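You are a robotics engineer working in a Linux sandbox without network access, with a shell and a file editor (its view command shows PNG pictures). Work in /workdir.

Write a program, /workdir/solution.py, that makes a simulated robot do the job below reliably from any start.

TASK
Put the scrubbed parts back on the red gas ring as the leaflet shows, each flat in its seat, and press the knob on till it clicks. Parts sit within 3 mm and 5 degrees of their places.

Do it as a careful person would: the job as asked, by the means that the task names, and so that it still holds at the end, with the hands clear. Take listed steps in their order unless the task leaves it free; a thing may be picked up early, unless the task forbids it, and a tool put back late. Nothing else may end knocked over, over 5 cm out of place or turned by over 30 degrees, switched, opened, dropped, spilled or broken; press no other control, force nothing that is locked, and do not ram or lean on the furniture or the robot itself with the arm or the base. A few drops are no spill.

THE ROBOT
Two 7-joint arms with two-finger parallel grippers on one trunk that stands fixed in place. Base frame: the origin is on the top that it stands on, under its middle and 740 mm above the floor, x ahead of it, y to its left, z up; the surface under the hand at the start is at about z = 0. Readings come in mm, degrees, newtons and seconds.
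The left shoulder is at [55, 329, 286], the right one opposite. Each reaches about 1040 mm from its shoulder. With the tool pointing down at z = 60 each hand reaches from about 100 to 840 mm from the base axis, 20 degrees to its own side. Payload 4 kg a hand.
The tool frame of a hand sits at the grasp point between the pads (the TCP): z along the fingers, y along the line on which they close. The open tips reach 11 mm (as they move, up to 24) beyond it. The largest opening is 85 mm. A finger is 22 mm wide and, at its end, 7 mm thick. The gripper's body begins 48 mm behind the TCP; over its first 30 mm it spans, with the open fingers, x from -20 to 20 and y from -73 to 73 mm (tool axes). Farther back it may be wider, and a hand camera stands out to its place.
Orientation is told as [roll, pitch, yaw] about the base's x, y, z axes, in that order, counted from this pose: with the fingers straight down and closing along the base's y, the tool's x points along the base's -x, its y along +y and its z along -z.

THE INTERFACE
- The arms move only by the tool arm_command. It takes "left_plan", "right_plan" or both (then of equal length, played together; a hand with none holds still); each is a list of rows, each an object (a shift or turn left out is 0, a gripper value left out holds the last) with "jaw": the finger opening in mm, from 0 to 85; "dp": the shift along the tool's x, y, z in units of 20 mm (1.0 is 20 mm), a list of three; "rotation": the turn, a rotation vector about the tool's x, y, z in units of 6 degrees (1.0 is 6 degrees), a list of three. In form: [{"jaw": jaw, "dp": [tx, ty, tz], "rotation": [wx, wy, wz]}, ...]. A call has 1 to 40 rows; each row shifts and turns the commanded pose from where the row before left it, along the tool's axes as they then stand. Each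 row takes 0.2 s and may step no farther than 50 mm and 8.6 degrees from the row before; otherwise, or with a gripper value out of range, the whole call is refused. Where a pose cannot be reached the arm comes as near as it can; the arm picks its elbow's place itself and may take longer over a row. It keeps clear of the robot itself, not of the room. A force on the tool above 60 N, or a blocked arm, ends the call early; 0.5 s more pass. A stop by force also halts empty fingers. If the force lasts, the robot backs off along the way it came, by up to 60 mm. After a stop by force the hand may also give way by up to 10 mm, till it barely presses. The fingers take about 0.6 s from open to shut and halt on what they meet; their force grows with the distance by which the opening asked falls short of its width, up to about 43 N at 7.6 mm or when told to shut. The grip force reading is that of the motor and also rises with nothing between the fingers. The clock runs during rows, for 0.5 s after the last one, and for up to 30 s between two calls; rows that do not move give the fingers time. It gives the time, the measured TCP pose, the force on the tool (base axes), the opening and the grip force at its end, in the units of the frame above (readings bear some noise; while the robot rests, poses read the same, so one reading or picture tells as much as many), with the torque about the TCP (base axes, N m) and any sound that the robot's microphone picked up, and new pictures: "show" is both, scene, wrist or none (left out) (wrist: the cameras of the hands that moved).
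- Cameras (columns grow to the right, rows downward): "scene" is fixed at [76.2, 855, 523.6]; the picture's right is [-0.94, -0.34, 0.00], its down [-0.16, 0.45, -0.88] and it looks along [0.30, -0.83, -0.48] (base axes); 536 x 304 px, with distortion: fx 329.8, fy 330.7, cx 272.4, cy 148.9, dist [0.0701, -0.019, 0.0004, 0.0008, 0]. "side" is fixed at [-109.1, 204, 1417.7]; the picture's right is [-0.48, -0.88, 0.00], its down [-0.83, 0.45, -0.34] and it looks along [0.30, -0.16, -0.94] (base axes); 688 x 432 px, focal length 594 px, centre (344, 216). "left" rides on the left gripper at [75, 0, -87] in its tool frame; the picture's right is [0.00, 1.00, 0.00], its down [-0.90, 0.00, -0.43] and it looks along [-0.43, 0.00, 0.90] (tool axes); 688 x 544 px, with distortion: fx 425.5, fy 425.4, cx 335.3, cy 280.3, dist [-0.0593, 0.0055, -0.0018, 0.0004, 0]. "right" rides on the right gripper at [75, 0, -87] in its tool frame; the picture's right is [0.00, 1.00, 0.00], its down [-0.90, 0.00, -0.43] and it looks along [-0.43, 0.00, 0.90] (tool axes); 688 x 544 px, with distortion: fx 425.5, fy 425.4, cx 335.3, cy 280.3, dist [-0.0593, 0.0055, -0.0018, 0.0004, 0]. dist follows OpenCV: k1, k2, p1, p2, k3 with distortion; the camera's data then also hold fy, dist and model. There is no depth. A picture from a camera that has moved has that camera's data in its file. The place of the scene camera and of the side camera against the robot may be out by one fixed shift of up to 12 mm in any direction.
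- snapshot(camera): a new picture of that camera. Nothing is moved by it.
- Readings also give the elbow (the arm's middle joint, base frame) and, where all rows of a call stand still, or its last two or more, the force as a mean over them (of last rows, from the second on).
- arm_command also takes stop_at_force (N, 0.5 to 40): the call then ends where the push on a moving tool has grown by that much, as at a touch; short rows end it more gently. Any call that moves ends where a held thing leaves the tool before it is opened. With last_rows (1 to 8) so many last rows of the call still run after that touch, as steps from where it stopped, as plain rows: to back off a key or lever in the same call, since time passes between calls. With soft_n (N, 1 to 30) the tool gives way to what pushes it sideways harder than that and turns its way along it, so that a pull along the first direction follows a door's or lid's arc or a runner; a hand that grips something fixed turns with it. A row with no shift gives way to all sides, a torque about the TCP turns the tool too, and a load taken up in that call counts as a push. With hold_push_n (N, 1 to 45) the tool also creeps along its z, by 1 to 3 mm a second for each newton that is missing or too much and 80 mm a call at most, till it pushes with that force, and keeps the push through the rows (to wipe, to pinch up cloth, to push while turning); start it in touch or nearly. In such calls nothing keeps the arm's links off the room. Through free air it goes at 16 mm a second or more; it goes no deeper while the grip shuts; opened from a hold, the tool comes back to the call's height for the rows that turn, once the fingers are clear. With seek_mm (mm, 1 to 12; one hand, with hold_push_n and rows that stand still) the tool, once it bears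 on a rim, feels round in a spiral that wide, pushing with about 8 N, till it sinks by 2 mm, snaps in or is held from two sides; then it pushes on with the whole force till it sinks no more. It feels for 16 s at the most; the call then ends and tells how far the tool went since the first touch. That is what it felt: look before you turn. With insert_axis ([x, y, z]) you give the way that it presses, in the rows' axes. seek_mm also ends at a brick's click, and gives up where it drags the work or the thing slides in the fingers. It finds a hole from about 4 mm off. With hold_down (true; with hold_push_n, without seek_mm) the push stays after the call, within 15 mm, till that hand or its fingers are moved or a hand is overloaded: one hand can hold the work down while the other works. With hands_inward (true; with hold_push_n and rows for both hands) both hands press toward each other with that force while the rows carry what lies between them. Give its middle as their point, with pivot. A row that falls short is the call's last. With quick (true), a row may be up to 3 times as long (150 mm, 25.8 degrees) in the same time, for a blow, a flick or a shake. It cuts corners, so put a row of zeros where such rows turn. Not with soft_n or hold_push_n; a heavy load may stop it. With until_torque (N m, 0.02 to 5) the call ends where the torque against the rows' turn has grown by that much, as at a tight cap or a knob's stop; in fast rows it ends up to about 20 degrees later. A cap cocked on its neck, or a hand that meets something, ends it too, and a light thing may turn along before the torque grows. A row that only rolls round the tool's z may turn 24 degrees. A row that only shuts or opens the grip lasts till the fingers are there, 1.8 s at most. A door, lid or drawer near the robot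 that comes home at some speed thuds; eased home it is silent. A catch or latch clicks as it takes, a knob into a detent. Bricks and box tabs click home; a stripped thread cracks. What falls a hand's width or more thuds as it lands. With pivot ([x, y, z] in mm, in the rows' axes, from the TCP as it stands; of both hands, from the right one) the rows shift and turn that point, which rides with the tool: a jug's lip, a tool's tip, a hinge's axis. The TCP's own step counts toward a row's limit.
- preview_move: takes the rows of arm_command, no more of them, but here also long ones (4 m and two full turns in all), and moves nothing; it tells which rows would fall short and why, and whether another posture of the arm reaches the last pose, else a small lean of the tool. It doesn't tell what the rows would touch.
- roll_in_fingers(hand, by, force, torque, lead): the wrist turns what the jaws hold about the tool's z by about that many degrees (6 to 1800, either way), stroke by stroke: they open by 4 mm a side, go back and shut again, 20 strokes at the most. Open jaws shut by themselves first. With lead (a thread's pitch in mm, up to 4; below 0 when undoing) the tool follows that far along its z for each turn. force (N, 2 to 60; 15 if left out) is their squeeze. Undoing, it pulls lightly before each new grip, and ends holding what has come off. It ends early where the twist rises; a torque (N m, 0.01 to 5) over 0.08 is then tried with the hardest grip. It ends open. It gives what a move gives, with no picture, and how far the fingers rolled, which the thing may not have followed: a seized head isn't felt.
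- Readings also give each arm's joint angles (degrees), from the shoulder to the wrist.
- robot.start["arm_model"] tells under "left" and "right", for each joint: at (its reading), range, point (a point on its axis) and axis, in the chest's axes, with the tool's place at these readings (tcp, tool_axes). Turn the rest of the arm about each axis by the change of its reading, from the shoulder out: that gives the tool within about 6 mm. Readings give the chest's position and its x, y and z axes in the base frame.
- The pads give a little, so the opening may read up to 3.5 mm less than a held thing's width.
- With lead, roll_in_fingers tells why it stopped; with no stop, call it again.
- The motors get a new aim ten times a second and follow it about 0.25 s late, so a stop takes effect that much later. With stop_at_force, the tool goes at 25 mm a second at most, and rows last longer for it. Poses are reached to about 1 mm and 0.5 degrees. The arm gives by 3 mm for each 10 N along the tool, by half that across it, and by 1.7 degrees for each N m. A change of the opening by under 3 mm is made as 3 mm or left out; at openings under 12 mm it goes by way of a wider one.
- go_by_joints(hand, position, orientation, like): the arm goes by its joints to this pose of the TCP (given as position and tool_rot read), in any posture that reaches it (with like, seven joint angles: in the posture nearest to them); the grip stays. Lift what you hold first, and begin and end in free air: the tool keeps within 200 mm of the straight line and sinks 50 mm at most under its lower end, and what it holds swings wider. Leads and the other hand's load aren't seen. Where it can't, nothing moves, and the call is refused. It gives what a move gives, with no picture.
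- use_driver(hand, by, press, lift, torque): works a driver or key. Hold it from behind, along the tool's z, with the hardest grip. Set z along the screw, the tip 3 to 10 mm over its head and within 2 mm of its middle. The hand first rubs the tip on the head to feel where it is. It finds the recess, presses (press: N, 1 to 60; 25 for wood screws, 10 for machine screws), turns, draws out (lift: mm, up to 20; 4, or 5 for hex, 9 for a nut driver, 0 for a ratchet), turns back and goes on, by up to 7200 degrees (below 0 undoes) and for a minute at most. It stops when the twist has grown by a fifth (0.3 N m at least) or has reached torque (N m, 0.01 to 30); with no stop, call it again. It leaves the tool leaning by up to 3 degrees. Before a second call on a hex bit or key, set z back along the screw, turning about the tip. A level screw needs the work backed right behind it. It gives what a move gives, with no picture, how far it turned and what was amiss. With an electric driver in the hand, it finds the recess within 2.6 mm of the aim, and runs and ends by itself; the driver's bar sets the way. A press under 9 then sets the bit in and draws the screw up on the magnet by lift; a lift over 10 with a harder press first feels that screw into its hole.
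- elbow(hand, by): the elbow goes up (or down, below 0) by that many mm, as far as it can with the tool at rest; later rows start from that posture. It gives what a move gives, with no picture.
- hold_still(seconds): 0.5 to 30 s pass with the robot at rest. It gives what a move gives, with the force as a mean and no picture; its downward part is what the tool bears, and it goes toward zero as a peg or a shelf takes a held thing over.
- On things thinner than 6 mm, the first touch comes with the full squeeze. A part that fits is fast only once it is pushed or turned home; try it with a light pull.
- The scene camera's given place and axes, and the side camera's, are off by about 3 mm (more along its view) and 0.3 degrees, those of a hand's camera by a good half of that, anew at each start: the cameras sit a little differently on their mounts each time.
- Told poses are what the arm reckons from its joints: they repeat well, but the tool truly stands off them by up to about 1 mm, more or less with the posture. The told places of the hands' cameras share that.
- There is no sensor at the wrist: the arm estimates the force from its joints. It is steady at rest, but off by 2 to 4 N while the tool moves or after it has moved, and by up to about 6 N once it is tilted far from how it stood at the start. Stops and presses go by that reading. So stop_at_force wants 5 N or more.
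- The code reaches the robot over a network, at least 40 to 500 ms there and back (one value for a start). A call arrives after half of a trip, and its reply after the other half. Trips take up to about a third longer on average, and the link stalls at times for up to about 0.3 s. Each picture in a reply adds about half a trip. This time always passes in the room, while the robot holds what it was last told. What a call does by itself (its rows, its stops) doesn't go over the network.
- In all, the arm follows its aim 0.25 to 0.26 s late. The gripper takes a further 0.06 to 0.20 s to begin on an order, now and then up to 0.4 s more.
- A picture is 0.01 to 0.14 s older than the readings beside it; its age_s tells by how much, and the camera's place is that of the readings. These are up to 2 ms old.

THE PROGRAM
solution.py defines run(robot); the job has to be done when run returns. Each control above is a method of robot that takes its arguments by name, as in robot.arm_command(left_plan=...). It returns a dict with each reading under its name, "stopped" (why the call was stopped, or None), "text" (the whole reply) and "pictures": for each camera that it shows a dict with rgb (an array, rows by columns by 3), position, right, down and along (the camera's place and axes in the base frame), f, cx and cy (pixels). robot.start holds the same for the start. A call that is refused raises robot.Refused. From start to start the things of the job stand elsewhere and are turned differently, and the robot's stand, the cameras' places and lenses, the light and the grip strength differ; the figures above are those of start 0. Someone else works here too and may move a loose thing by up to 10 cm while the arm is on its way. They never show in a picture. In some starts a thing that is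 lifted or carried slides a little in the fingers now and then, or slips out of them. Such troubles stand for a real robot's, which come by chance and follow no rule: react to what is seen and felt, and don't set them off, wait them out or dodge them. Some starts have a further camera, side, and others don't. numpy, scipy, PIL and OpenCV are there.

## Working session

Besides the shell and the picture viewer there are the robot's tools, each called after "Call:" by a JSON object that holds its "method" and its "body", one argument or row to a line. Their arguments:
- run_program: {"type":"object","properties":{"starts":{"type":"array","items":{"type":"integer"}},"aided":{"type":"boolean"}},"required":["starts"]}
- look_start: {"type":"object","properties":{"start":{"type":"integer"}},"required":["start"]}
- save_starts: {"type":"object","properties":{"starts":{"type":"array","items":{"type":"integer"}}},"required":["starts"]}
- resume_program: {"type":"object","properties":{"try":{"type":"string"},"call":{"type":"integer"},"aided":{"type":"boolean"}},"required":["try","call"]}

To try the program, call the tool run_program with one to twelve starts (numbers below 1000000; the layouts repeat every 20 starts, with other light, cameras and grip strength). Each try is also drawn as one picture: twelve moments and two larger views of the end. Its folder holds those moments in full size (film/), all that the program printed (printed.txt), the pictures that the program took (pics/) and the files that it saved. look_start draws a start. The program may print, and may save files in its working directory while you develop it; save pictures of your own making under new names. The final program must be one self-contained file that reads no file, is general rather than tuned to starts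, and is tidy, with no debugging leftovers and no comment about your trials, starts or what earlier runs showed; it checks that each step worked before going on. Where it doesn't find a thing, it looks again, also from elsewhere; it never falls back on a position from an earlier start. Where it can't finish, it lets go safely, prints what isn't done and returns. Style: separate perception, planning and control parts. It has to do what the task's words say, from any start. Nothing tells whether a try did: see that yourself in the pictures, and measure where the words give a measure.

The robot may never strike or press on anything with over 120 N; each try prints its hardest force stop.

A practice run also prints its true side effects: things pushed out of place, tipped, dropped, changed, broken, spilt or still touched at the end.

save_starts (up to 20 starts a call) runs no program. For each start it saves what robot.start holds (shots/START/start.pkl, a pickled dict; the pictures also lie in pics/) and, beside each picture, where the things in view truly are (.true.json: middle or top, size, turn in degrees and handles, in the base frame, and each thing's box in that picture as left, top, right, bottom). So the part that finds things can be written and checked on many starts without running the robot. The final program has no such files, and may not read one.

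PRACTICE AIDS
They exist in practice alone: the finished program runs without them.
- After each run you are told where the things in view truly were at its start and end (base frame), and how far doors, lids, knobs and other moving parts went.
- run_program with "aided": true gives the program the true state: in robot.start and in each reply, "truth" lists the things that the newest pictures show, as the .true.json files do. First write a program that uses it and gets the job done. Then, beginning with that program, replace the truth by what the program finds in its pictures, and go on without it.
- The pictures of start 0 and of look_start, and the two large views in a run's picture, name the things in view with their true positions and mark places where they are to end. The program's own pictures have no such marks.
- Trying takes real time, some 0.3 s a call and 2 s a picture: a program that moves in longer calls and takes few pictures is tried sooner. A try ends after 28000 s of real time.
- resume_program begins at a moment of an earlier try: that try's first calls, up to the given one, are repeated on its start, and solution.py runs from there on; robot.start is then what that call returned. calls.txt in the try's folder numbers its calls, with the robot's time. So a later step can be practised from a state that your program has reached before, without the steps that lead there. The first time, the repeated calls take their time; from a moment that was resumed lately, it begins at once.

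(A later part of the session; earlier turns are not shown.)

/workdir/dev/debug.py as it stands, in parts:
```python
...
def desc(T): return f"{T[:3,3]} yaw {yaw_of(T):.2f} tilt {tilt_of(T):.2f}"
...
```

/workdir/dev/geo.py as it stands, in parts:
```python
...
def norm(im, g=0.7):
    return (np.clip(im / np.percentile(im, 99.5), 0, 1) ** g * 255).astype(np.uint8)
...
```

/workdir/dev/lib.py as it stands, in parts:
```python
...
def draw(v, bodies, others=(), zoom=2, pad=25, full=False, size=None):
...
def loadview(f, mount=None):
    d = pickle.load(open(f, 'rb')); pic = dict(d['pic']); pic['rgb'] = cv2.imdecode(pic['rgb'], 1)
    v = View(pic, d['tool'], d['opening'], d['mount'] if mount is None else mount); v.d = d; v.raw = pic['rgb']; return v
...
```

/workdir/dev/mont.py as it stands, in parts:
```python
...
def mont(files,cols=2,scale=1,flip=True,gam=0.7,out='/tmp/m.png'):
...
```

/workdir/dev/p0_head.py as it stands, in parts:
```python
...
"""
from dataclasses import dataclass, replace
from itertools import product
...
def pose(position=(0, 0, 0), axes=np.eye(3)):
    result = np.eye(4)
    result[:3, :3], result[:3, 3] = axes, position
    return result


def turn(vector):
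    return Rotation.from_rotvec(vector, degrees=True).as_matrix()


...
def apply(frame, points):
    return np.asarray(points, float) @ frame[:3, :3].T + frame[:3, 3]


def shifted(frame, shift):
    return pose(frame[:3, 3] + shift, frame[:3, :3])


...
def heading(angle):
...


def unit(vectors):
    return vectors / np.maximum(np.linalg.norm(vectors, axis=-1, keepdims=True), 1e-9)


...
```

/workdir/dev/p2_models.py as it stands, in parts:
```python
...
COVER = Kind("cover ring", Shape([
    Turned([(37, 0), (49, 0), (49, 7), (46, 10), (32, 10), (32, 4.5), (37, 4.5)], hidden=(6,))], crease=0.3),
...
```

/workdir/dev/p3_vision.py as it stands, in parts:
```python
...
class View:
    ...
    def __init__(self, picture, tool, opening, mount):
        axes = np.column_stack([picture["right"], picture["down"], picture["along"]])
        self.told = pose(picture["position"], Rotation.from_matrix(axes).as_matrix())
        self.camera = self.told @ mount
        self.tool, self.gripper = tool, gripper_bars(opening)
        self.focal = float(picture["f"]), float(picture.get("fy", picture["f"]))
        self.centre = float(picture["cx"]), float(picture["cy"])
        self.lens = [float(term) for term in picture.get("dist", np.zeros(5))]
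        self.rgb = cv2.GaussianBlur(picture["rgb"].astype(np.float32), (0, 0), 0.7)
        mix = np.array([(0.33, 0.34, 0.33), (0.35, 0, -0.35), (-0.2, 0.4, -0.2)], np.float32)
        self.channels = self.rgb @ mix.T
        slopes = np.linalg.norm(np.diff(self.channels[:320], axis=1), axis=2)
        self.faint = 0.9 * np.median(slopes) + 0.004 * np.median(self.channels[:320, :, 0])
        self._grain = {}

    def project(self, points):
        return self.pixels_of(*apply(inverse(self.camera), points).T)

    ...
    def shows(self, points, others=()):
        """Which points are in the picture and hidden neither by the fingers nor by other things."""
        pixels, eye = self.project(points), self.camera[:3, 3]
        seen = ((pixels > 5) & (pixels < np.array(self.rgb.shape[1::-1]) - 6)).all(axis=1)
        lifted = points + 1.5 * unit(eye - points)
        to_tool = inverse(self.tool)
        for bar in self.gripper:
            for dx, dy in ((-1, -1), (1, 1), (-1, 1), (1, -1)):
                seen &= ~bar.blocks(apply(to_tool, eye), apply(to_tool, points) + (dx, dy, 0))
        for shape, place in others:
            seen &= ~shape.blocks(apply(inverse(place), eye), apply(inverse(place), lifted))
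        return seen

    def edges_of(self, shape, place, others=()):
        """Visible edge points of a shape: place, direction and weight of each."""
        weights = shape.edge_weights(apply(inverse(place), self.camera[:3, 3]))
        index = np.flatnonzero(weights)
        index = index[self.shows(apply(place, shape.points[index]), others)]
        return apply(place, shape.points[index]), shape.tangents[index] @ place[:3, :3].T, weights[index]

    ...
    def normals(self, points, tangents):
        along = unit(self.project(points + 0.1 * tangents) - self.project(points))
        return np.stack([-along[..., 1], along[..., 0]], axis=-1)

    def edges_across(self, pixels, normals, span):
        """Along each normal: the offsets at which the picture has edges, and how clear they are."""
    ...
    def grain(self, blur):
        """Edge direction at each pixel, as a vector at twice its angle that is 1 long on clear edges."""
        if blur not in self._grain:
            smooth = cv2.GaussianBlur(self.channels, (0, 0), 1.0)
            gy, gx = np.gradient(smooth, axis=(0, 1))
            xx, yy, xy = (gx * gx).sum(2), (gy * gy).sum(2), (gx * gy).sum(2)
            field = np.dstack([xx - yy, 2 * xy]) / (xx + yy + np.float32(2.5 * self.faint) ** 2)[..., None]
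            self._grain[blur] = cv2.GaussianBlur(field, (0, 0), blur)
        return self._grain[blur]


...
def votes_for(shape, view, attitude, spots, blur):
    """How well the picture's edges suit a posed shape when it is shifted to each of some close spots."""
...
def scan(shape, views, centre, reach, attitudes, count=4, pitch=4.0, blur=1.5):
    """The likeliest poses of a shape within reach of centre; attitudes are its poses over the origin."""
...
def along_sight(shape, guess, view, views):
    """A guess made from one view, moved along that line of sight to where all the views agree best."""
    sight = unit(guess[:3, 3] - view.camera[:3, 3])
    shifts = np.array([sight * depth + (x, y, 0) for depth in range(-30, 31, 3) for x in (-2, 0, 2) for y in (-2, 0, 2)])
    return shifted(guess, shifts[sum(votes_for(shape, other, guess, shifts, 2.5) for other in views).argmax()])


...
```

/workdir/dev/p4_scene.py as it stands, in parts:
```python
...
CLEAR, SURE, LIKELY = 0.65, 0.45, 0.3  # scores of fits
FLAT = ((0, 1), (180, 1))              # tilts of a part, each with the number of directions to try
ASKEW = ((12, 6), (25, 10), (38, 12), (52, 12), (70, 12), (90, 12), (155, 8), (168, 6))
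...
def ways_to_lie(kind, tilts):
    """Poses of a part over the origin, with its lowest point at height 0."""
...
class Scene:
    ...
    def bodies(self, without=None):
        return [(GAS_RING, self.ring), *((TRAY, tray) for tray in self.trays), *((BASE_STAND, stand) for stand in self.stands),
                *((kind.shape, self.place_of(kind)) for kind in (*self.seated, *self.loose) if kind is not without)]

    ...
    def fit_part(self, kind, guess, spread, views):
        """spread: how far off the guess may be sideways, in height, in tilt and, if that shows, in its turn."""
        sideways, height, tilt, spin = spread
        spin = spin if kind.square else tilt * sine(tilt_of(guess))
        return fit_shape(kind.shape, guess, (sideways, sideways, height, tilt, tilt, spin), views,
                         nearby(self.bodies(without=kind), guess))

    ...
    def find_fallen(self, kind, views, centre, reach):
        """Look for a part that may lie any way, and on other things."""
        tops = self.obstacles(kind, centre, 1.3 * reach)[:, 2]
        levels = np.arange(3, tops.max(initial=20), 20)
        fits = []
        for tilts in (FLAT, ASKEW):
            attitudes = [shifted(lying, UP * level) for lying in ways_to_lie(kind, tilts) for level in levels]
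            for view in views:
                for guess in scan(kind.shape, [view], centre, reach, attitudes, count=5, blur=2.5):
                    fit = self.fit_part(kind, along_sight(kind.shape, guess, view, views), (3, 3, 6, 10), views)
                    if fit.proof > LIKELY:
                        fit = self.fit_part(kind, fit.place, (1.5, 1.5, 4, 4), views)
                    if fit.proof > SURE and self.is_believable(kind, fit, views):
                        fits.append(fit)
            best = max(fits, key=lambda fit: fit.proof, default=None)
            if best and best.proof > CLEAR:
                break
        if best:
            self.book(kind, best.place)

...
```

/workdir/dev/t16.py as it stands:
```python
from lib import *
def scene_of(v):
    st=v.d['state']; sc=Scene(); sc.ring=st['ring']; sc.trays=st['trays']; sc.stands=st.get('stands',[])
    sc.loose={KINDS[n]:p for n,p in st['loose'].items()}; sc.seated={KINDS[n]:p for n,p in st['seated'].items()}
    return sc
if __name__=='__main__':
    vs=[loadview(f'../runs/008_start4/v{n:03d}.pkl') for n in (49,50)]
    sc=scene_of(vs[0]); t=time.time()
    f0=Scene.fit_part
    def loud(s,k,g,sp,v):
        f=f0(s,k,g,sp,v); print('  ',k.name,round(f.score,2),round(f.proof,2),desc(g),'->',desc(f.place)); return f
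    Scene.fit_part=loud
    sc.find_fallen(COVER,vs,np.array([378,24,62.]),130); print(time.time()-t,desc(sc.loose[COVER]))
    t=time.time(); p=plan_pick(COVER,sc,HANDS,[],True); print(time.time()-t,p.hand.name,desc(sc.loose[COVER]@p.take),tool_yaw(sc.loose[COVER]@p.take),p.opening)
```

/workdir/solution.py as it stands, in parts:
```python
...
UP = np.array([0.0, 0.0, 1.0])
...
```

```bash
cd /workdir/dev; python3 - <<'E'
def sub(f,a,b):
    s=open(f).read(); assert s.count(a)==1,(f,a,s.count(a)); open(f,'w').write(s.replace(a,b))
f='p3_vision.py'
sub('p0_head.py','from dataclasses','from copy import copy\nfrom dataclasses')
sub(f,'''        self._grain = {}

''','''        self.blank = np.zeros(self.rgb.shape[:2], np.uint8)
        self._grain = {}

    def without(self, bodies):
        """The same view with those edges blanked out that these things account for."""
        view = copy(self)
        view.blank, view._grain = self.blank.copy(), {}
        for body in bodies:
            points, tangents, _ = self.edges_of(*body, [other for other in bodies if other is not body])
            if len(points):
                borne = self.edges_across(self.project(points), self.normals(points, tangents), 2)[1].max(axis=1) > 0.3
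                strokes = np.stack([self.project(points + step * tangents) for step in (-3, 3)], axis=1)
                cv2.polylines(view.blank, list(np.rint(strokes[borne]).astype(np.int32)), False, 1, thickness=4)
        return view

''')
sub(f,'''        lifted = points + 1.5 * unit(eye - points)
''','''        seen[seen] = self.blank[tuple(np.rint(pixels[seen]).astype(int).T[::-1])] == 0
        lifted = points + 1.5 * unit(eye - points)
''')
sub(f,'cv2.GaussianBlur(field, (0, 0), blur)','cv2.GaussianBlur(field * (1 - self.blank[..., None]), (0, 0), blur)')
f='p4_scene.py'
sub(f,'''        fits = []
        for tilts in (FLAT, ASKEW):''','''        fits, rests = [], [view.without(self.bodies(kind)) for view in views]
        for tilts in (FLAT, ASKEW):''')
sub(f,'''            for view in views:
                for guess in scan(kind.shape, [view], centre, reach, attitudes, count=5, blur=2.5):
                    fit = self.fit_part(kind, along_sight(kind.shape, guess, view, views), (3, 3, 6, 10), views)
                    if fit.proof > LIKELY:
                        fit = self.fit_part(kind, fit.place, (1.5, 1.5, 4, 4), views)''','''            for view in rests:
                for guess in scan(kind.shape, [view], centre, reach, attitudes, count=5, blur=2.5):
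                    fit = self.fit_part(kind, along_sight(kind.shape, guess, view, rests), (3, 3, 6, 10), rests)
                    if fit.proof > LIKELY:
                        fit = self.fit_part(kind, fit.place, (1.5, 1.5, 4, 4), rests)''')
E
python3 t16.py 2>&1 | cut -c1-200
```

```text
   cover ring 0.62 0.53 [374.32  21.68  90.03] yaw 0.00 tilt 180.00 -> [376.51  22.91  93.95] yaw 153.12 tilt 173.53
   cover ring 0.59 0.51 [376.51  22.91  93.95] yaw 153.12 tilt 173.53 -> [376.64  23.03  94.82] yaw 143.11 tilt 173.28
   cover ring 0.17 0.17 [292.29 -80.11  36.16] yaw 0.00 tilt 0.00 -> [293.59 -88.44  40.97] yaw -0.04 tilt 8.02
   cover ring 0.28 0.27 [397.42  49.96  95.94] yaw 0.00 tilt 180.00 -> [394.46  48.84 100.25] yaw -69.39 tilt 158.83
   cover ring 0.29 0.27 [358.11  11.55  80.04] yaw 0.00 tilt 0.00 -> [363.37   9.4   85.82] yaw 0.17 tilt 14.14
   cover ring 0.0 0.2 [408.67  44.1   58.85] yaw 0.00 tilt 180.00 -> [408.67  44.1   58.85] yaw 0.00 tilt 180.00
   cover ring 0.29 0.28 [395.68  48.38  88.98] yaw 0.00 tilt 0.00 -> [393.85  47.81  94.1 ] yaw 0.36 tilt 25.36
   cover ring 0.15 0.16 [294.07 -77.68  35.98] yaw 0.00 tilt 0.00 -> [291.03 -82.82  40.09] yaw 0.12 tilt 6.54
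   cover ring 0.17 0.18 [ 351.6  -120.84    7.04] yaw 0.00 tilt 180.00 -> [ 352.07 -118.29    6.2 ] yaw 38.60 tilt 175.77
   cover ring 0.2 0.2 [381.93  51.72  77.01] yaw 0.00 tilt 0.00 -> [380.61  48.5   78.68] yaw 0.02 tilt 10.94
   cover ring 0.0 0.2 [352.96   1.96  51.73] yaw 0.00 tilt 0.00 -> [352.96   1.96  51.73] yaw 0.00 tilt 0.00
   cover ring 0.22 0.2 [277.56 -48.92  70.96] yaw 0.00 tilt 90.00 -> [279.11 -48.73  69.03] yaw 2.50 tilt 89.32
   cover ring 0.23 0.17 [262.94 -35.09  74.69] yaw 0.00 tilt 90.00 -> [260.73 -35.46  74.28] yaw -1.09 tilt 93.81
   cover ring 0.19 0.16 [280.28 -14.26 111.19] yaw 0.00 tilt 90.00 -> [277.55 -14.5  110.85] yaw -2.10 tilt 94.24
   cover ring 0.28 0.25 [241.08 -85.95  39.13] yaw 0.00 tilt 90.00 -> [244.58 -87.82  38.91] yaw 9.77 tilt 91.37
   cover ring 0.22 0.21 [257.09 -56.73  79.79] yaw 0.00 tilt 90.00 -> [257.71 -57.63  83.54] yaw 1.88 tilt 99.82
   cover ring 0.43 0.25 [501.31  15.05  94.3 ] yaw 0.00 tilt 70.00 -> [504.68  14.03  95.98] yaw 0.03 tilt 61.80
   cover ring 0.53 0.28 [488.72  67.02 115.93] yaw 0.00 tilt 70.00 -> [492.79  65.46 117.83] yaw 0.07 tilt 62.18
   cover ring 0.39 0.28 [515.56  28.6   78.5 ] yaw 0.00 tilt 70.00 -> [512.92  28.42  80.12] yaw 0.10 tilt 61.97
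   cover ring 0.2 0.2 [343.5   21.55 154.69] yaw 0.00 tilt 90.00 -> [348.08  26.43 156.37] yaw -0.03 tilt 86.30
   cover ring 0.18 0.17 [315.24  55.92  66.14] yaw 0.00 tilt 70.00 -> [309.08  58.99  67.33] yaw 4.70 tilt 65.99
Traceback (most recent call last):
  File "/workdir/dev/t16.py", line 13, in <module>
    sc.find_fallen(COVER,vs,np.array([378,24,62.]),130); print(time.time()-t,desc(sc.loose[COVER]))
                                                                                  ~~~~~~~~^^^^^^^
KeyError: Kind(name='cover ring', shape=<lib.Shape object at 0x7f4ed94618c0>, colour='black', seat=(0, 0, 99.0), entry=4, grip=Grip(spots=((0, -39.5), (0, 39.5)), width=18.5, floor=0.7, lean=0, step=5
```

```bash
cd /workdir/dev; cat > t17.py <<'E'
from t16 import *
vs=[loadview(f'../runs/008_start4/v{n:03d}.pkl') for n in (49,50)]
sc=scene_of(vs[0]); rests=[v.without(sc.bodies(COVER)) for v in vs]
best=None
for d in range(0,360,20):
    R=turn(heading(d)*37); g=pose(np.array([400,53,97])-R[:,2]*5,R)
    f=sc.fit_part(COVER,g,(2,2,5,5),vs)
    if best is None or f.proof>best.proof: best=f
print(best.score,best.proof,desc(best.place), apply(best.place,COVER.shape.skin)[:,2].min())
for v in rests:
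    print('true vote',votes_for(COVER.shape,v,best.place,np.zeros((1,3)),2.5))
    att=[shifted(l,UP*lv) for l in ways_to_lie(COVER,ASKEW) for lv in np.arange(3,103,20)]
    for g in scan(COVER.shape,[v],(378,24),130,att,count=12,blur=2.5): print('  ',desc(g),votes_for(COVER.shape,v,g,np.zeros((1,3)),2.5))
ims=[draw(v,[(COVER.shape,best.place)],sc.bodies(COVER),pad=60,size=600) for v in vs]
ims+=[cv2.cvtColor((np.linalg.norm(v.grain(2.5),axis=2)*255).clip(0,255).astype(np.uint8),cv2.COLOR_GRAY2BGR)[::-1,::-1] for v in rests]
mont(ims,2,1,flip=False,gam=1)
E
python3 t17.py
```

```text
0.6863137046067951 0.660626284962996 [397.82  51.28  92.99] yaw -0.77 tilt 36.65 63.75166137917569
true vote [0.32]
   [272.   -54.    51.99] yaw 0.00 tilt 90.00 [0.15]
   [264.   -38.    71.99] yaw 0.00 tilt 90.00 [0.12]
   [276.   -22.    91.99] yaw 0.00 tilt 90.00 [0.12]
   [248.   -78.    51.99] yaw 0.00 tilt 90.00 [0.21]
   [252.   -58.    71.99] yaw 0.00 tilt 90.00 [0.09]
   [332.    50.    49.04] yaw 0.00 tilt 70.00 [0.25]
   [316.    90.   129.04] yaw 0.00 tilt 70.00 [0.06]
   [468.   130.    88.99] yaw 0.00 tilt 70.00 [0.12]
   [284.   -10.   131.99] yaw 0.00 tilt 90.00 [0.19]
   [352.    14.   121.61] yaw 0.00 tilt 52.00 [0.24]
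   [392.   -34.   109.04] yaw 0.00 tilt 70.00 [0.13]
   [348.    26.   121.61] yaw 0.00 tilt 52.00 [0.26]
true vote [0.35]
   [504.    14.    89.04] yaw 0.00 tilt 70.00 [0.09]
   [500.    70.    89.04] yaw 0.00 tilt 70.00 [0.1]
   [508.    30.    89.04] yaw 0.00 tilt 70.00 [0.14]
   [336.  14. 132.] yaw 0.00 tilt 90.00 [0.1]
   [316.    54.    69.04] yaw 0.00 tilt 70.00 [0.14]
   [372.   -74.   101.56] yaw 0.00 tilt 52.00 [0.22]
   [372.   -54.    49.02] yaw 0.00 tilt 70.00 [0.32]
   [300.   -18.   129.04] yaw 0.00 tilt 70.00 [0.12]
   [332.   -50.   109.02] yaw 0.00 tilt 70.00 [0.14]
   [320.    70.    49.02] yaw 0.00 tilt 70.00 [0.16]
   [492.   -10.    89.04] yaw 0.00 tilt 70.00 [0.1]
   [492.    54.    89.04] yaw 0.00 tilt 70.00 [0.13]
```

View /tmp/m.png

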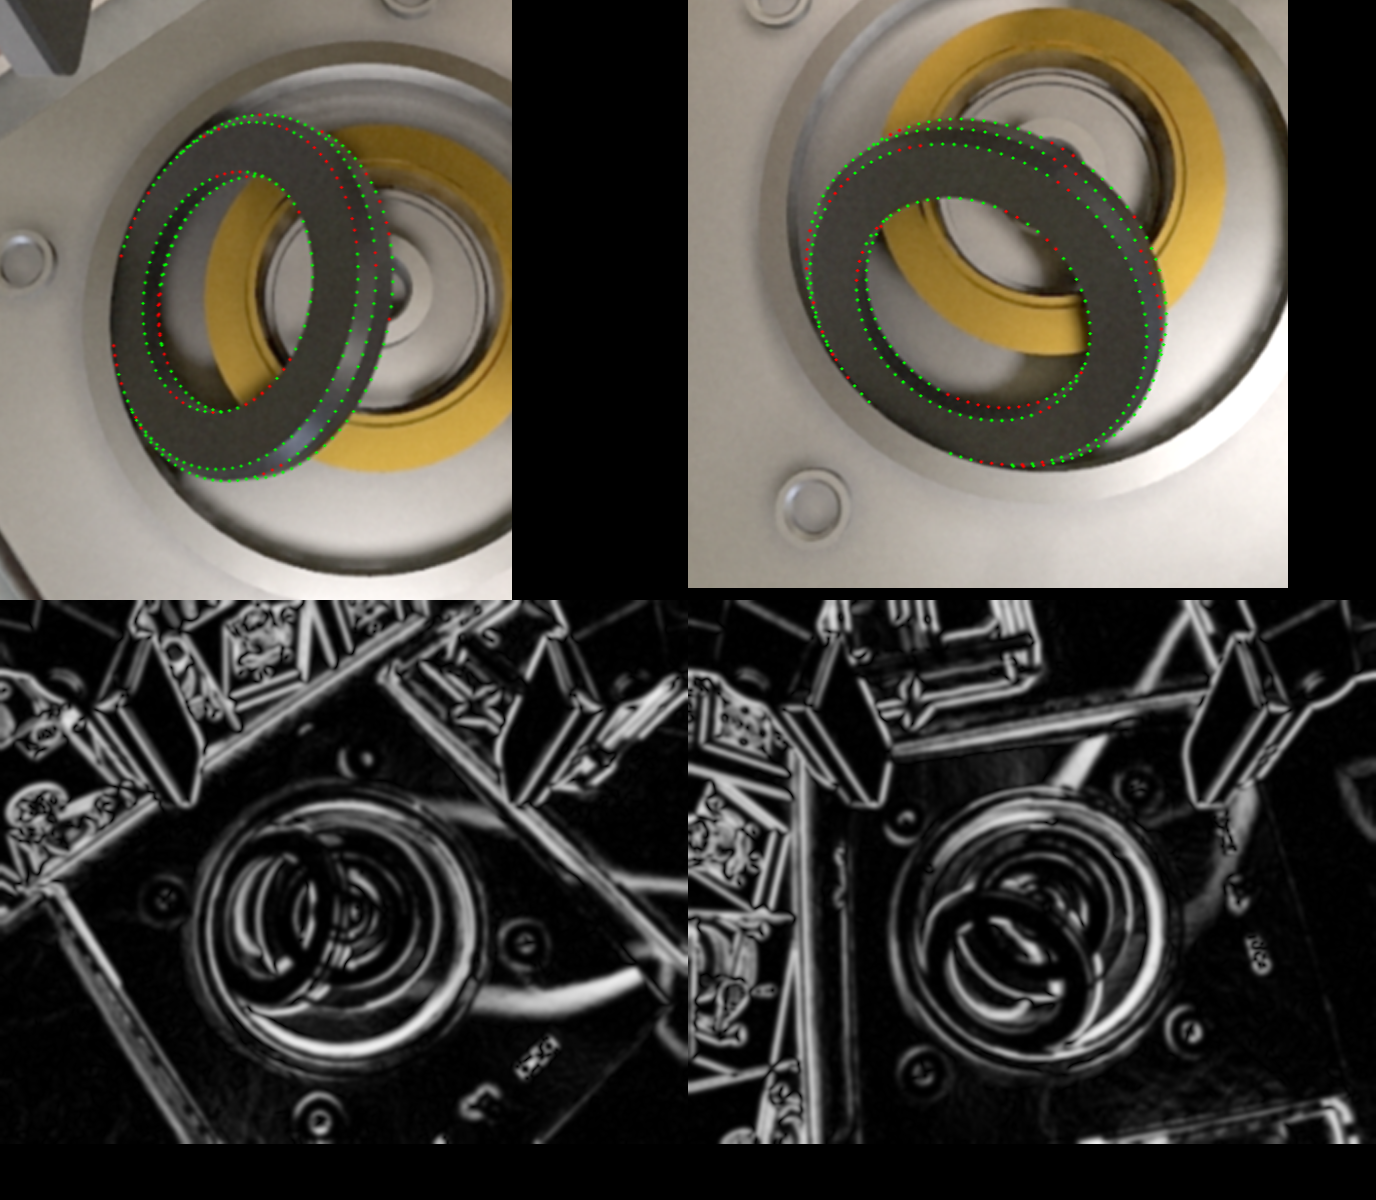

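```bash
cd /workdir; ls; ls dev; wc -l dev/p[0-9]_*.py; cat dev/p0_*.py dev/p1_*.py dev/p2_*.py
```

```text
__pycache__
dev
pics
runs
shots
solution.py
start0
base.py
build.sh
bundle.py
debug.py
e1.py
e2.py
e3.py
e4.py
geo.py
joint.py
lib.py
mont.py
old8
p0_head.py
p1_solids.py
p2_models.py
p3_vision.py
p4_scene.py
p5_plan.py
p6_hand.py
p7_job.py
resume.py
t1.py
t10.py
t11.py
t12.py
t13.py
t14.py
t15.py
t16.py
t17.py
t2.py
t3.py
t4.py
t5.py
t6.py
t7.py
t8.py
t9.py
tomo.py
x1.py
   85 dev/p0_head.py
  104 dev/p1_solids.py
  127 dev/p2_models.py
  262 dev/p3_vision.py
  197 dev/p4_scene.py
  181 dev/p5_plan.py
  103 dev/p6_hand.py
  318 dev/p7_job.py
 1377 total
"""Reassemble the gas ring as its leaflet shows and press the knob on.

Lengths are in mm, angles in degrees, forces in N. A pose is a 4 x 4 matrix.
"""
from copy import copy
from dataclasses import dataclass, replace
from itertools import product

import cv2
import numpy as np
from scipy.ndimage import maximum_filter
from scipy.optimize import least_squares
from scipy.spatial import cKDTree
from scipy.spatial.transform import Rotation

# ----------------------------------------------------------------------------------------------
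# Poses
# ----------------------------------------------------------------------------------------------

UP = np.array([0.0, 0.0, 1.0])
FINGERS_DOWN = np.diag([-1.0, 1.0, -1.0])


def pose(position=(0, 0, 0), axes=np.eye(3)):
    result = np.eye(4)
    result[:3, :3], result[:3, 3] = axes, position
    return result


def turn(vector):
    return Rotation.from_rotvec(vector, degrees=True).as_matrix()


def turn_between(start, end):
    """Rotation vector, in the axes of the first pose, that leads to the second."""
    return Rotation.from_matrix(start[:3, :3].T @ end[:3, :3]).as_rotvec(degrees=True)


def upright(x, y, z, yaw=0.0):
    return pose((x, y, z), turn(UP * yaw))


def inverse(frame):
    return pose(-frame[:3, :3].T @ frame[:3, 3], frame[:3, :3].T)


def apply(frame, points):
    return np.asarray(points, float) @ frame[:3, :3].T + frame[:3, 3]


def shifted(frame, shift):
    return pose(frame[:3, 3] + shift, frame[:3, :3])


def gap_between(first, second):
    return np.linalg.norm(first[:2, 3] - second[:2, 3])


def yaw_of(frame):
    return np.degrees(np.arctan2(frame[1, 0] - frame[0, 1], frame[0, 0] + frame[1, 1]))


def tilt_of(frame):
    return np.degrees(np.arccos(np.clip(frame[2, 2], -1, 1)))


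def wrap(angle, period=360.0):
    return (angle + period / 2) % period - period / 2


def sine(angle):
    return np.sin(np.radians(angle))


def heading(angle):
    return np.stack([sine(90 - angle), sine(angle), np.zeros_like(angle)], axis=-1)


def unit(vectors):
    return vectors / np.maximum(np.linalg.norm(vectors, axis=-1, keepdims=True), 1e-9)


def tool_axes(roll, pitch, yaw):
    return Rotation.from_euler("xyz", [roll, pitch, yaw], degrees=True).as_matrix() @ FINGERS_DOWN


# ----------------------------------------------------------------------------------------------
# Solids: their edges, and the lines of sight that they block
# ----------------------------------------------------------------------------------------------

class Turned:
    """A solid of revolution. Its outline (radius, height) runs anticlockwise."""

    def __init__(self, outline, at=(0, 0), hidden=()):
        self.outline = np.array(outline, float)
        self.at = np.array([*at, 0.0])
        self.hidden = hidden

    def edges(self, spacing):
        """Rows of point, tangent and the normals of the two faces that meet there."""
        sides = np.roll(self.outline, -1, axis=0) - self.outline
        normals = unit(np.stack([sides[:, 1], -sides[:, 0]], axis=1))
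        rows = []
        for i, (radius, height) in enumerate(self.outline):
            if radius == 0 or i in self.hidden:
                continue
            count = max(20, int(2 * np.pi * radius / spacing))
            out = heading(np.arange(count) * 360 / count)
            faces = [out * n[0] + UP * n[1] for n in (normals[i - 1], normals[i])]
            rows.append(np.stack([self.at + out * radius + UP * height, np.cross(UP, out), *faces], axis=1))
        return np.concatenate(rows)

    def skin(self, spacing):
        rings = []
        for start, end in zip(self.outline, np.roll(self.outline, -1, axis=0)):
            for radius, height in np.linspace(start, end, 1 + int(np.linalg.norm(end - start) / spacing), endpoint=False):
                count = 1 + int(2 * np.pi * radius / spacing)
                rings.append(self.at + heading(np.arange(count) * 360 / count) * radius + UP * height)
        return np.concatenate(rings)

    def blocks(self, eye, points):
        ray, eye = points - eye, eye - self.at
        (r0, z0), (dr, dz) = self.outline.T[:, :, None], (np.roll(self.outline, -1, axis=0) - self.outline).T[:, :, None]
        flat = dz == 0
        slope = dr / np.where(flat, 1, dz)
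        start, growth = r0 + slope * (eye[2] - z0), slope * ray[:, 2]
        a = (ray[:, :2] ** 2).sum(1) - growth ** 2
        b = ray[:, :2] @ eye[:2] - start * growth
        c = eye[:2] @ eye[:2] - start ** 2
        with np.errstate(divide="ignore", invalid="ignore"):
            t = (z0 - eye[2]) / ray[:, 2]
            along = (np.hypot(eye[0] + t * ray[:, 0], eye[1] + t * ray[:, 1]) - r0) / dr
            hit = flat & (t > 0) & (t < 1) & (along >= 0) & (along <= 1)
            for sign in (-1, 1):
                t = (-b + sign * np.sqrt(b * b - a * c)) / a
                along = (eye[2] + t * ray[:, 2] - z0) / dz
                hit |= ~flat & (t > 0) & (t < 1) & (along >= 0) & (along <= 1)
        return hit.any(axis=0)


class Bar:
    """A box between two corners, turned about the z axis. Edges run along the axes named."""

    def __init__(self, low, high, yaw=0.0, along="xyz"):
        self.low, self.high = np.minimum(low, high).astype(float), np.maximum(low, high).astype(float)
        self.axes = turn(UP * yaw)
        self.along = ["xyz".index(name) for name in along]

    def edges(self, spacing):
        rows, axis = [np.zeros((0, 4, 3))], np.eye(3)
        for i in self.along:
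            j, k = (i + 1) % 3, (i + 2) % 3
            count = max(2, int((self.high[i] - self.low[i]) / spacing))
            for side_j, side_k in ((-1, -1), (-1, 1), (1, -1), (1, 1)):
                row = np.tile([np.zeros(3), axis[i], side_j * axis[j], side_k * axis[k]], (count, 1, 1))
                row[:, 0, i] = np.linspace(self.low[i], self.high[i], count + 2)[1:-1]
                row[:, 0, j] = self.high[j] if side_j > 0 else self.low[j]
                row[:, 0, k] = self.high[k] if side_k > 0 else self.low[k]
                rows.append(row)
        return np.concatenate(rows) @ self.axes.T

    def skin(self, spacing):
        x, y = np.meshgrid(*(np.linspace(a, b, 2 + int((b - a) / spacing)) for a, b in zip(self.low[:2], self.high[:2])))
        return np.column_stack([x.ravel(), y.ravel(), np.full(x.size, self.high[2])]) @ self.axes.T

    def blocks(self, eye, points):
        ray, eye = (points - eye) @ self.axes + 1e-9, eye @ self.axes
        near, far = (self.low - eye) / ray, (self.high - eye) / ray
        return np.maximum(np.minimum(near, far).max(1), 0) < np.minimum(np.maximum(near, far).min(1), 1)


class Shape:
    """A rigid thing made of solids; its origin is under its middle."""

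    def __init__(self, solids, spacing=3.0, crease=0.6):
        self.solids, self.crease = solids, crease
        self.points, self.tangents, *self.faces = np.concatenate([s.edges(spacing) for s in solids]).transpose(1, 0, 2)
        self.skin = np.concatenate([solid.skin(5.0) for solid in solids])

    def blocks(self, eye, points):
        return np.any([solid.blocks(eye, points) for solid in self.solids], axis=0)

    def edge_weights(self, eye):
        """1 for an edge on the outline as seen from eye, less for a crease, 0 for a hidden one."""
        sight = unit(eye - self.points)
        facing = sum((face * sight).sum(1) > 0 for face in self.faces)
        lifted = self.points + 0.15 * unit(self.faces[0] + self.faces[1]) + 0.5 * sight
        return np.choose(facing, [0.0, 1.0, self.crease]) * ~self.blocks(eye, lifted)


# ----------------------------------------------------------------------------------------------
# What the things look like and where they belong (gas ring axes: x to its back, z up)
# ----------------------------------------------------------------------------------------------

QUARTERS = (0, 90, 180, 270)
CORNERS = [(x, y) for x in (-78, 78) for y in (-78, 78)]
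TRAY_FLOOR = 4.0
PLATE = 62.0
SPINDLE = (-130.0, 0.0)


def on_plate(outline, **options):
    return Turned([(radius, PLATE + height) for radius, height in outline], **options)


GAS_RING = Shape([
    Bar((-162.9, -126.4, 0), (119.5, 126.4, PLATE - 1.2), along=""),
    Bar((-162.9, -126.4, PLATE - 1.2), (119.5, 126.4, PLATE - 0.2), along="xy"),
    on_plate([(14, 0), (34, 0), (34, 15), (31, 18), (15.2, 18), (14, 15.8)], hidden=(0, 1)),
    on_plate([(0, 0), (3.9, 0), (3.9, 11.8), (2.7, 13), (0, 13)], at=SPINDLE),
    *[on_plate([(7.1, 0), (10.5, 0), (10.5, 5), (8.3, 5), (7.1, 2.7)], at=c, hidden=(0,)) for c in CORNERS],
], crease=0.8)

TRAY_REACH = (180, 135)
TRAY = Shape([
    *[Bar((-168, 132, 13), (168, 135, 14), yaw, "x") for yaw in (0, 180)],
    *[Bar((177, -123, 13), (180, 123, 14), yaw, "y") for yaw in (0, 180)],
    *[Bar((168, side * 123, 13), (180, side * 135, 14), yaw, "") for yaw in (0, 180) for side in (-1, 1)],
], spacing=8)
BASE_STAND = Shape([Turned([(15, 0), (20, 0), (20, 14), (15, 14)])])


@dataclass(frozen=True)
class Grip:
    spots: tuple     # from the part's middle to the grip's: (away from the camera, along the closing line)
    width: float
    floor: float     # the fingertips stay above this height on the part
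    lean: int        # the most that the tool may be pitched in a sound grip
    step: float = 5  # the tool may be turned on the part in steps of this many degrees


def by_wall(radius, width, floor, lean):
    return Grip(((0, -radius), (0, radius)), width, floor, lean)


def by_middle(width, floor, lean):
    return Grip(((0, 0),), width, floor, lean)


@dataclass(frozen=True, eq=False)
class Kind:
    name: str
    shape: Shape
    colour: str
    seat: tuple           # where its origin belongs on the gas ring
    entry: float          # how far above its seat it first meets what guides it
    grip: Grip
    under: Grip = None    # its grip when it lies upside down, if that is another one
    host: "Kind" = None   # the part that it sits on, if not the gas ring itself
    square: bool = False  # it fits four ways round, not any way

    @property
    def radius(self):
        return np.linalg.norm(self.shape.skin[:, :2], axis=1).max()

    @property
    def height(self):
        return self.shape.skin[:, 2].max()


DISH = Kind("drip dish", Shape([
    Turned([(34.9, 0), (80, 0), (80, 12), (84, 12), (84, 14), (76, 14), (76, 1.6), (34.9, 1.6)], hidden=(1, 2, 6))], spacing=4),
    "steel", (0, 0, PLATE), 18, by_wall(79.6, 8.5, 4.0, 25), under=by_wall(56.5, 47, 4.0, 15))
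BASE = Kind("burner base", Shape([
    Turned([(0, 0), (13, 0), (13, 14), (46, 14), (46, 19), (32, 19), (32, 21.7), (30.7, 23), (29, 23), (29, 19),
            (15, 19), (15, 36), (10, 36), (8.9, 34.5), (8.9, 22), (0, 22)], hidden=(2, 5, 14))]),
    "steel", (0, 0, PLATE + 4), 14, by_middle(30, 24.5, 30), under=by_middle(26, 24.0, 30))
LARGE_CROWN = Kind("large crown", Shape([
    Turned([(33, 0), (47, 0), (47, 14), (36, 14), (36, 16.8), (34.8, 18), (33, 18)], hidden=(3,))]),
    "brass", (0, 0, PLATE + 23), 4, by_wall(39, 16, 4.0, 20), host=BASE)
COVER = Kind("cover ring", Shape([
    Turned([(37, 0), (49, 0), (49, 7), (46, 10), (32, 10), (32, 4.5), (37, 4.5)], hidden=(6,))], crease=0.3),
    "black", (0, 0, PLATE + 37), 4, by_wall(39.5, 18.5, 0.7, 0), host=LARGE_CROWN)
SMALL_CROWN = Kind("small crown", Shape([
    Turned([(0, 0), (8, 0), (8, 10), (17, 10), (17, 21), (11, 21), (11, 23.7), (9.7, 25), (0, 25)], hidden=(2,))], spacing=2),
    "brass", (0, 0, PLATE + 30), 10, by_middle(34, 14.5, 15), host=BASE)
CAP = Kind("burner cap", Shape([
    Turned([(12, 0), (19.5, 0), (19.5, 8), (17.5, 10), (0, 10), (0, 4.5), (12, 4.5)], hidden=(6,))], spacing=2, crease=0.3),
    "black", (0, 0, PLATE + 51), 4, by_middle(39, 1.0, 15), host=SMALL_CROWN)
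SUPPORT = Kind("pan support", Shape([
    *[Bar((74.3, -75, 31.2), (81.7, 75, 37), yaw, "y") for yaw in QUARTERS],
    *[Bar((36.3, -3.7, 65.3), (81.3, 3.7, 75.7), yaw, "xy") for yaw in QUARTERS],
    *[Bar((74.3, -3.7, 37), (81.3, 3.7, 66), yaw, "z") for yaw in QUARTERS],
    *[Turned([(0, 1.3), (5.9, 1.3), (5.9, 34), (0, 34)], at=c, hidden=(2,)) for c in CORNERS]], spacing=4, crease=0.1),
    "black", (0, 0, PLATE), 5, Grip(((47, 0),), 7.5, 56.0, 20, step=90), square=True)
TRIVET = Kind("pot trivet", Shape([
    Turned([(44.9, 6), (53, 6), (53, 16), (44.9, 16)]),
    *[Bar((20, -1.5, 7.7), (45, 1.5, 16), yaw + 45, "x") for yaw in QUARTERS]], spacing=2.5),
    "steel", (0, 0, PLATE + 70), 6, by_wall(48.3, 9, 7.0, 15), host=SUPPORT, square=True)
KNOB = Kind("control knob", Shape([
    Turned([(0, 0), (17.9, 0), (17.9, 17), (15, 20), (0, 20)])], spacing=2, crease=0.3),
    "black", (*SPINDLE, PLATE), 13, by_middle(36, 6.0, 20))

LEAFLET_ORDER = (DISH, BASE, LARGE_CROWN, COVER, SMALL_CROWN, CAP, SUPPORT, TRIVET, KNOB)

CAMERA_IN_TOOL = pose((75, 0, -87), np.array([(0, 1, 0), (-0.9035, 0, -0.4286), (-0.4286, 0, 0.9035)]).T)
HOUSINGS = [Bar((20, -24, -130), (100, 24, -80)), Bar((-65, -45, -130), (45, 45, -72))]
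PAD_HALF_WIDTH = 11.0
UPPER_ARM, FOREARM, WRIST_TO_TCP = 421.0, 314.0, 310.0


def fingertip(opening):
    """How far the fingertips reach beyond the TCP; they swing on links."""
    return np.sqrt(57.5 ** 2 - (opening / 2 - 5.5) ** 2) - 33.2


def gripper_bars(opening):
    """Pads, fingers, links and body of the gripper, in the tool's axes."""
    half, tip = opening / 2, fingertip(opening)
    bars = [Bar((-20, -73, -80), (20, 73, -48))]
    for side in (-1, 1):
        bars += [Bar((-PAD_HALF_WIDTH, side * half, tip - 38), (PAD_HALF_WIDTH, side * (half + 7.5), tip)),
                 Bar((-8, side * (half + 7), tip - 40), (8, side * (half + 12), tip - 10)),
                 Bar((-14, side * (half + 2), tip - 62), (14, side * (half + 29), tip - 32)),
                 Bar((-14, side * (half + 20), tip - 75), (14, side * (half + 45), tip - 46))]
    return bars
```

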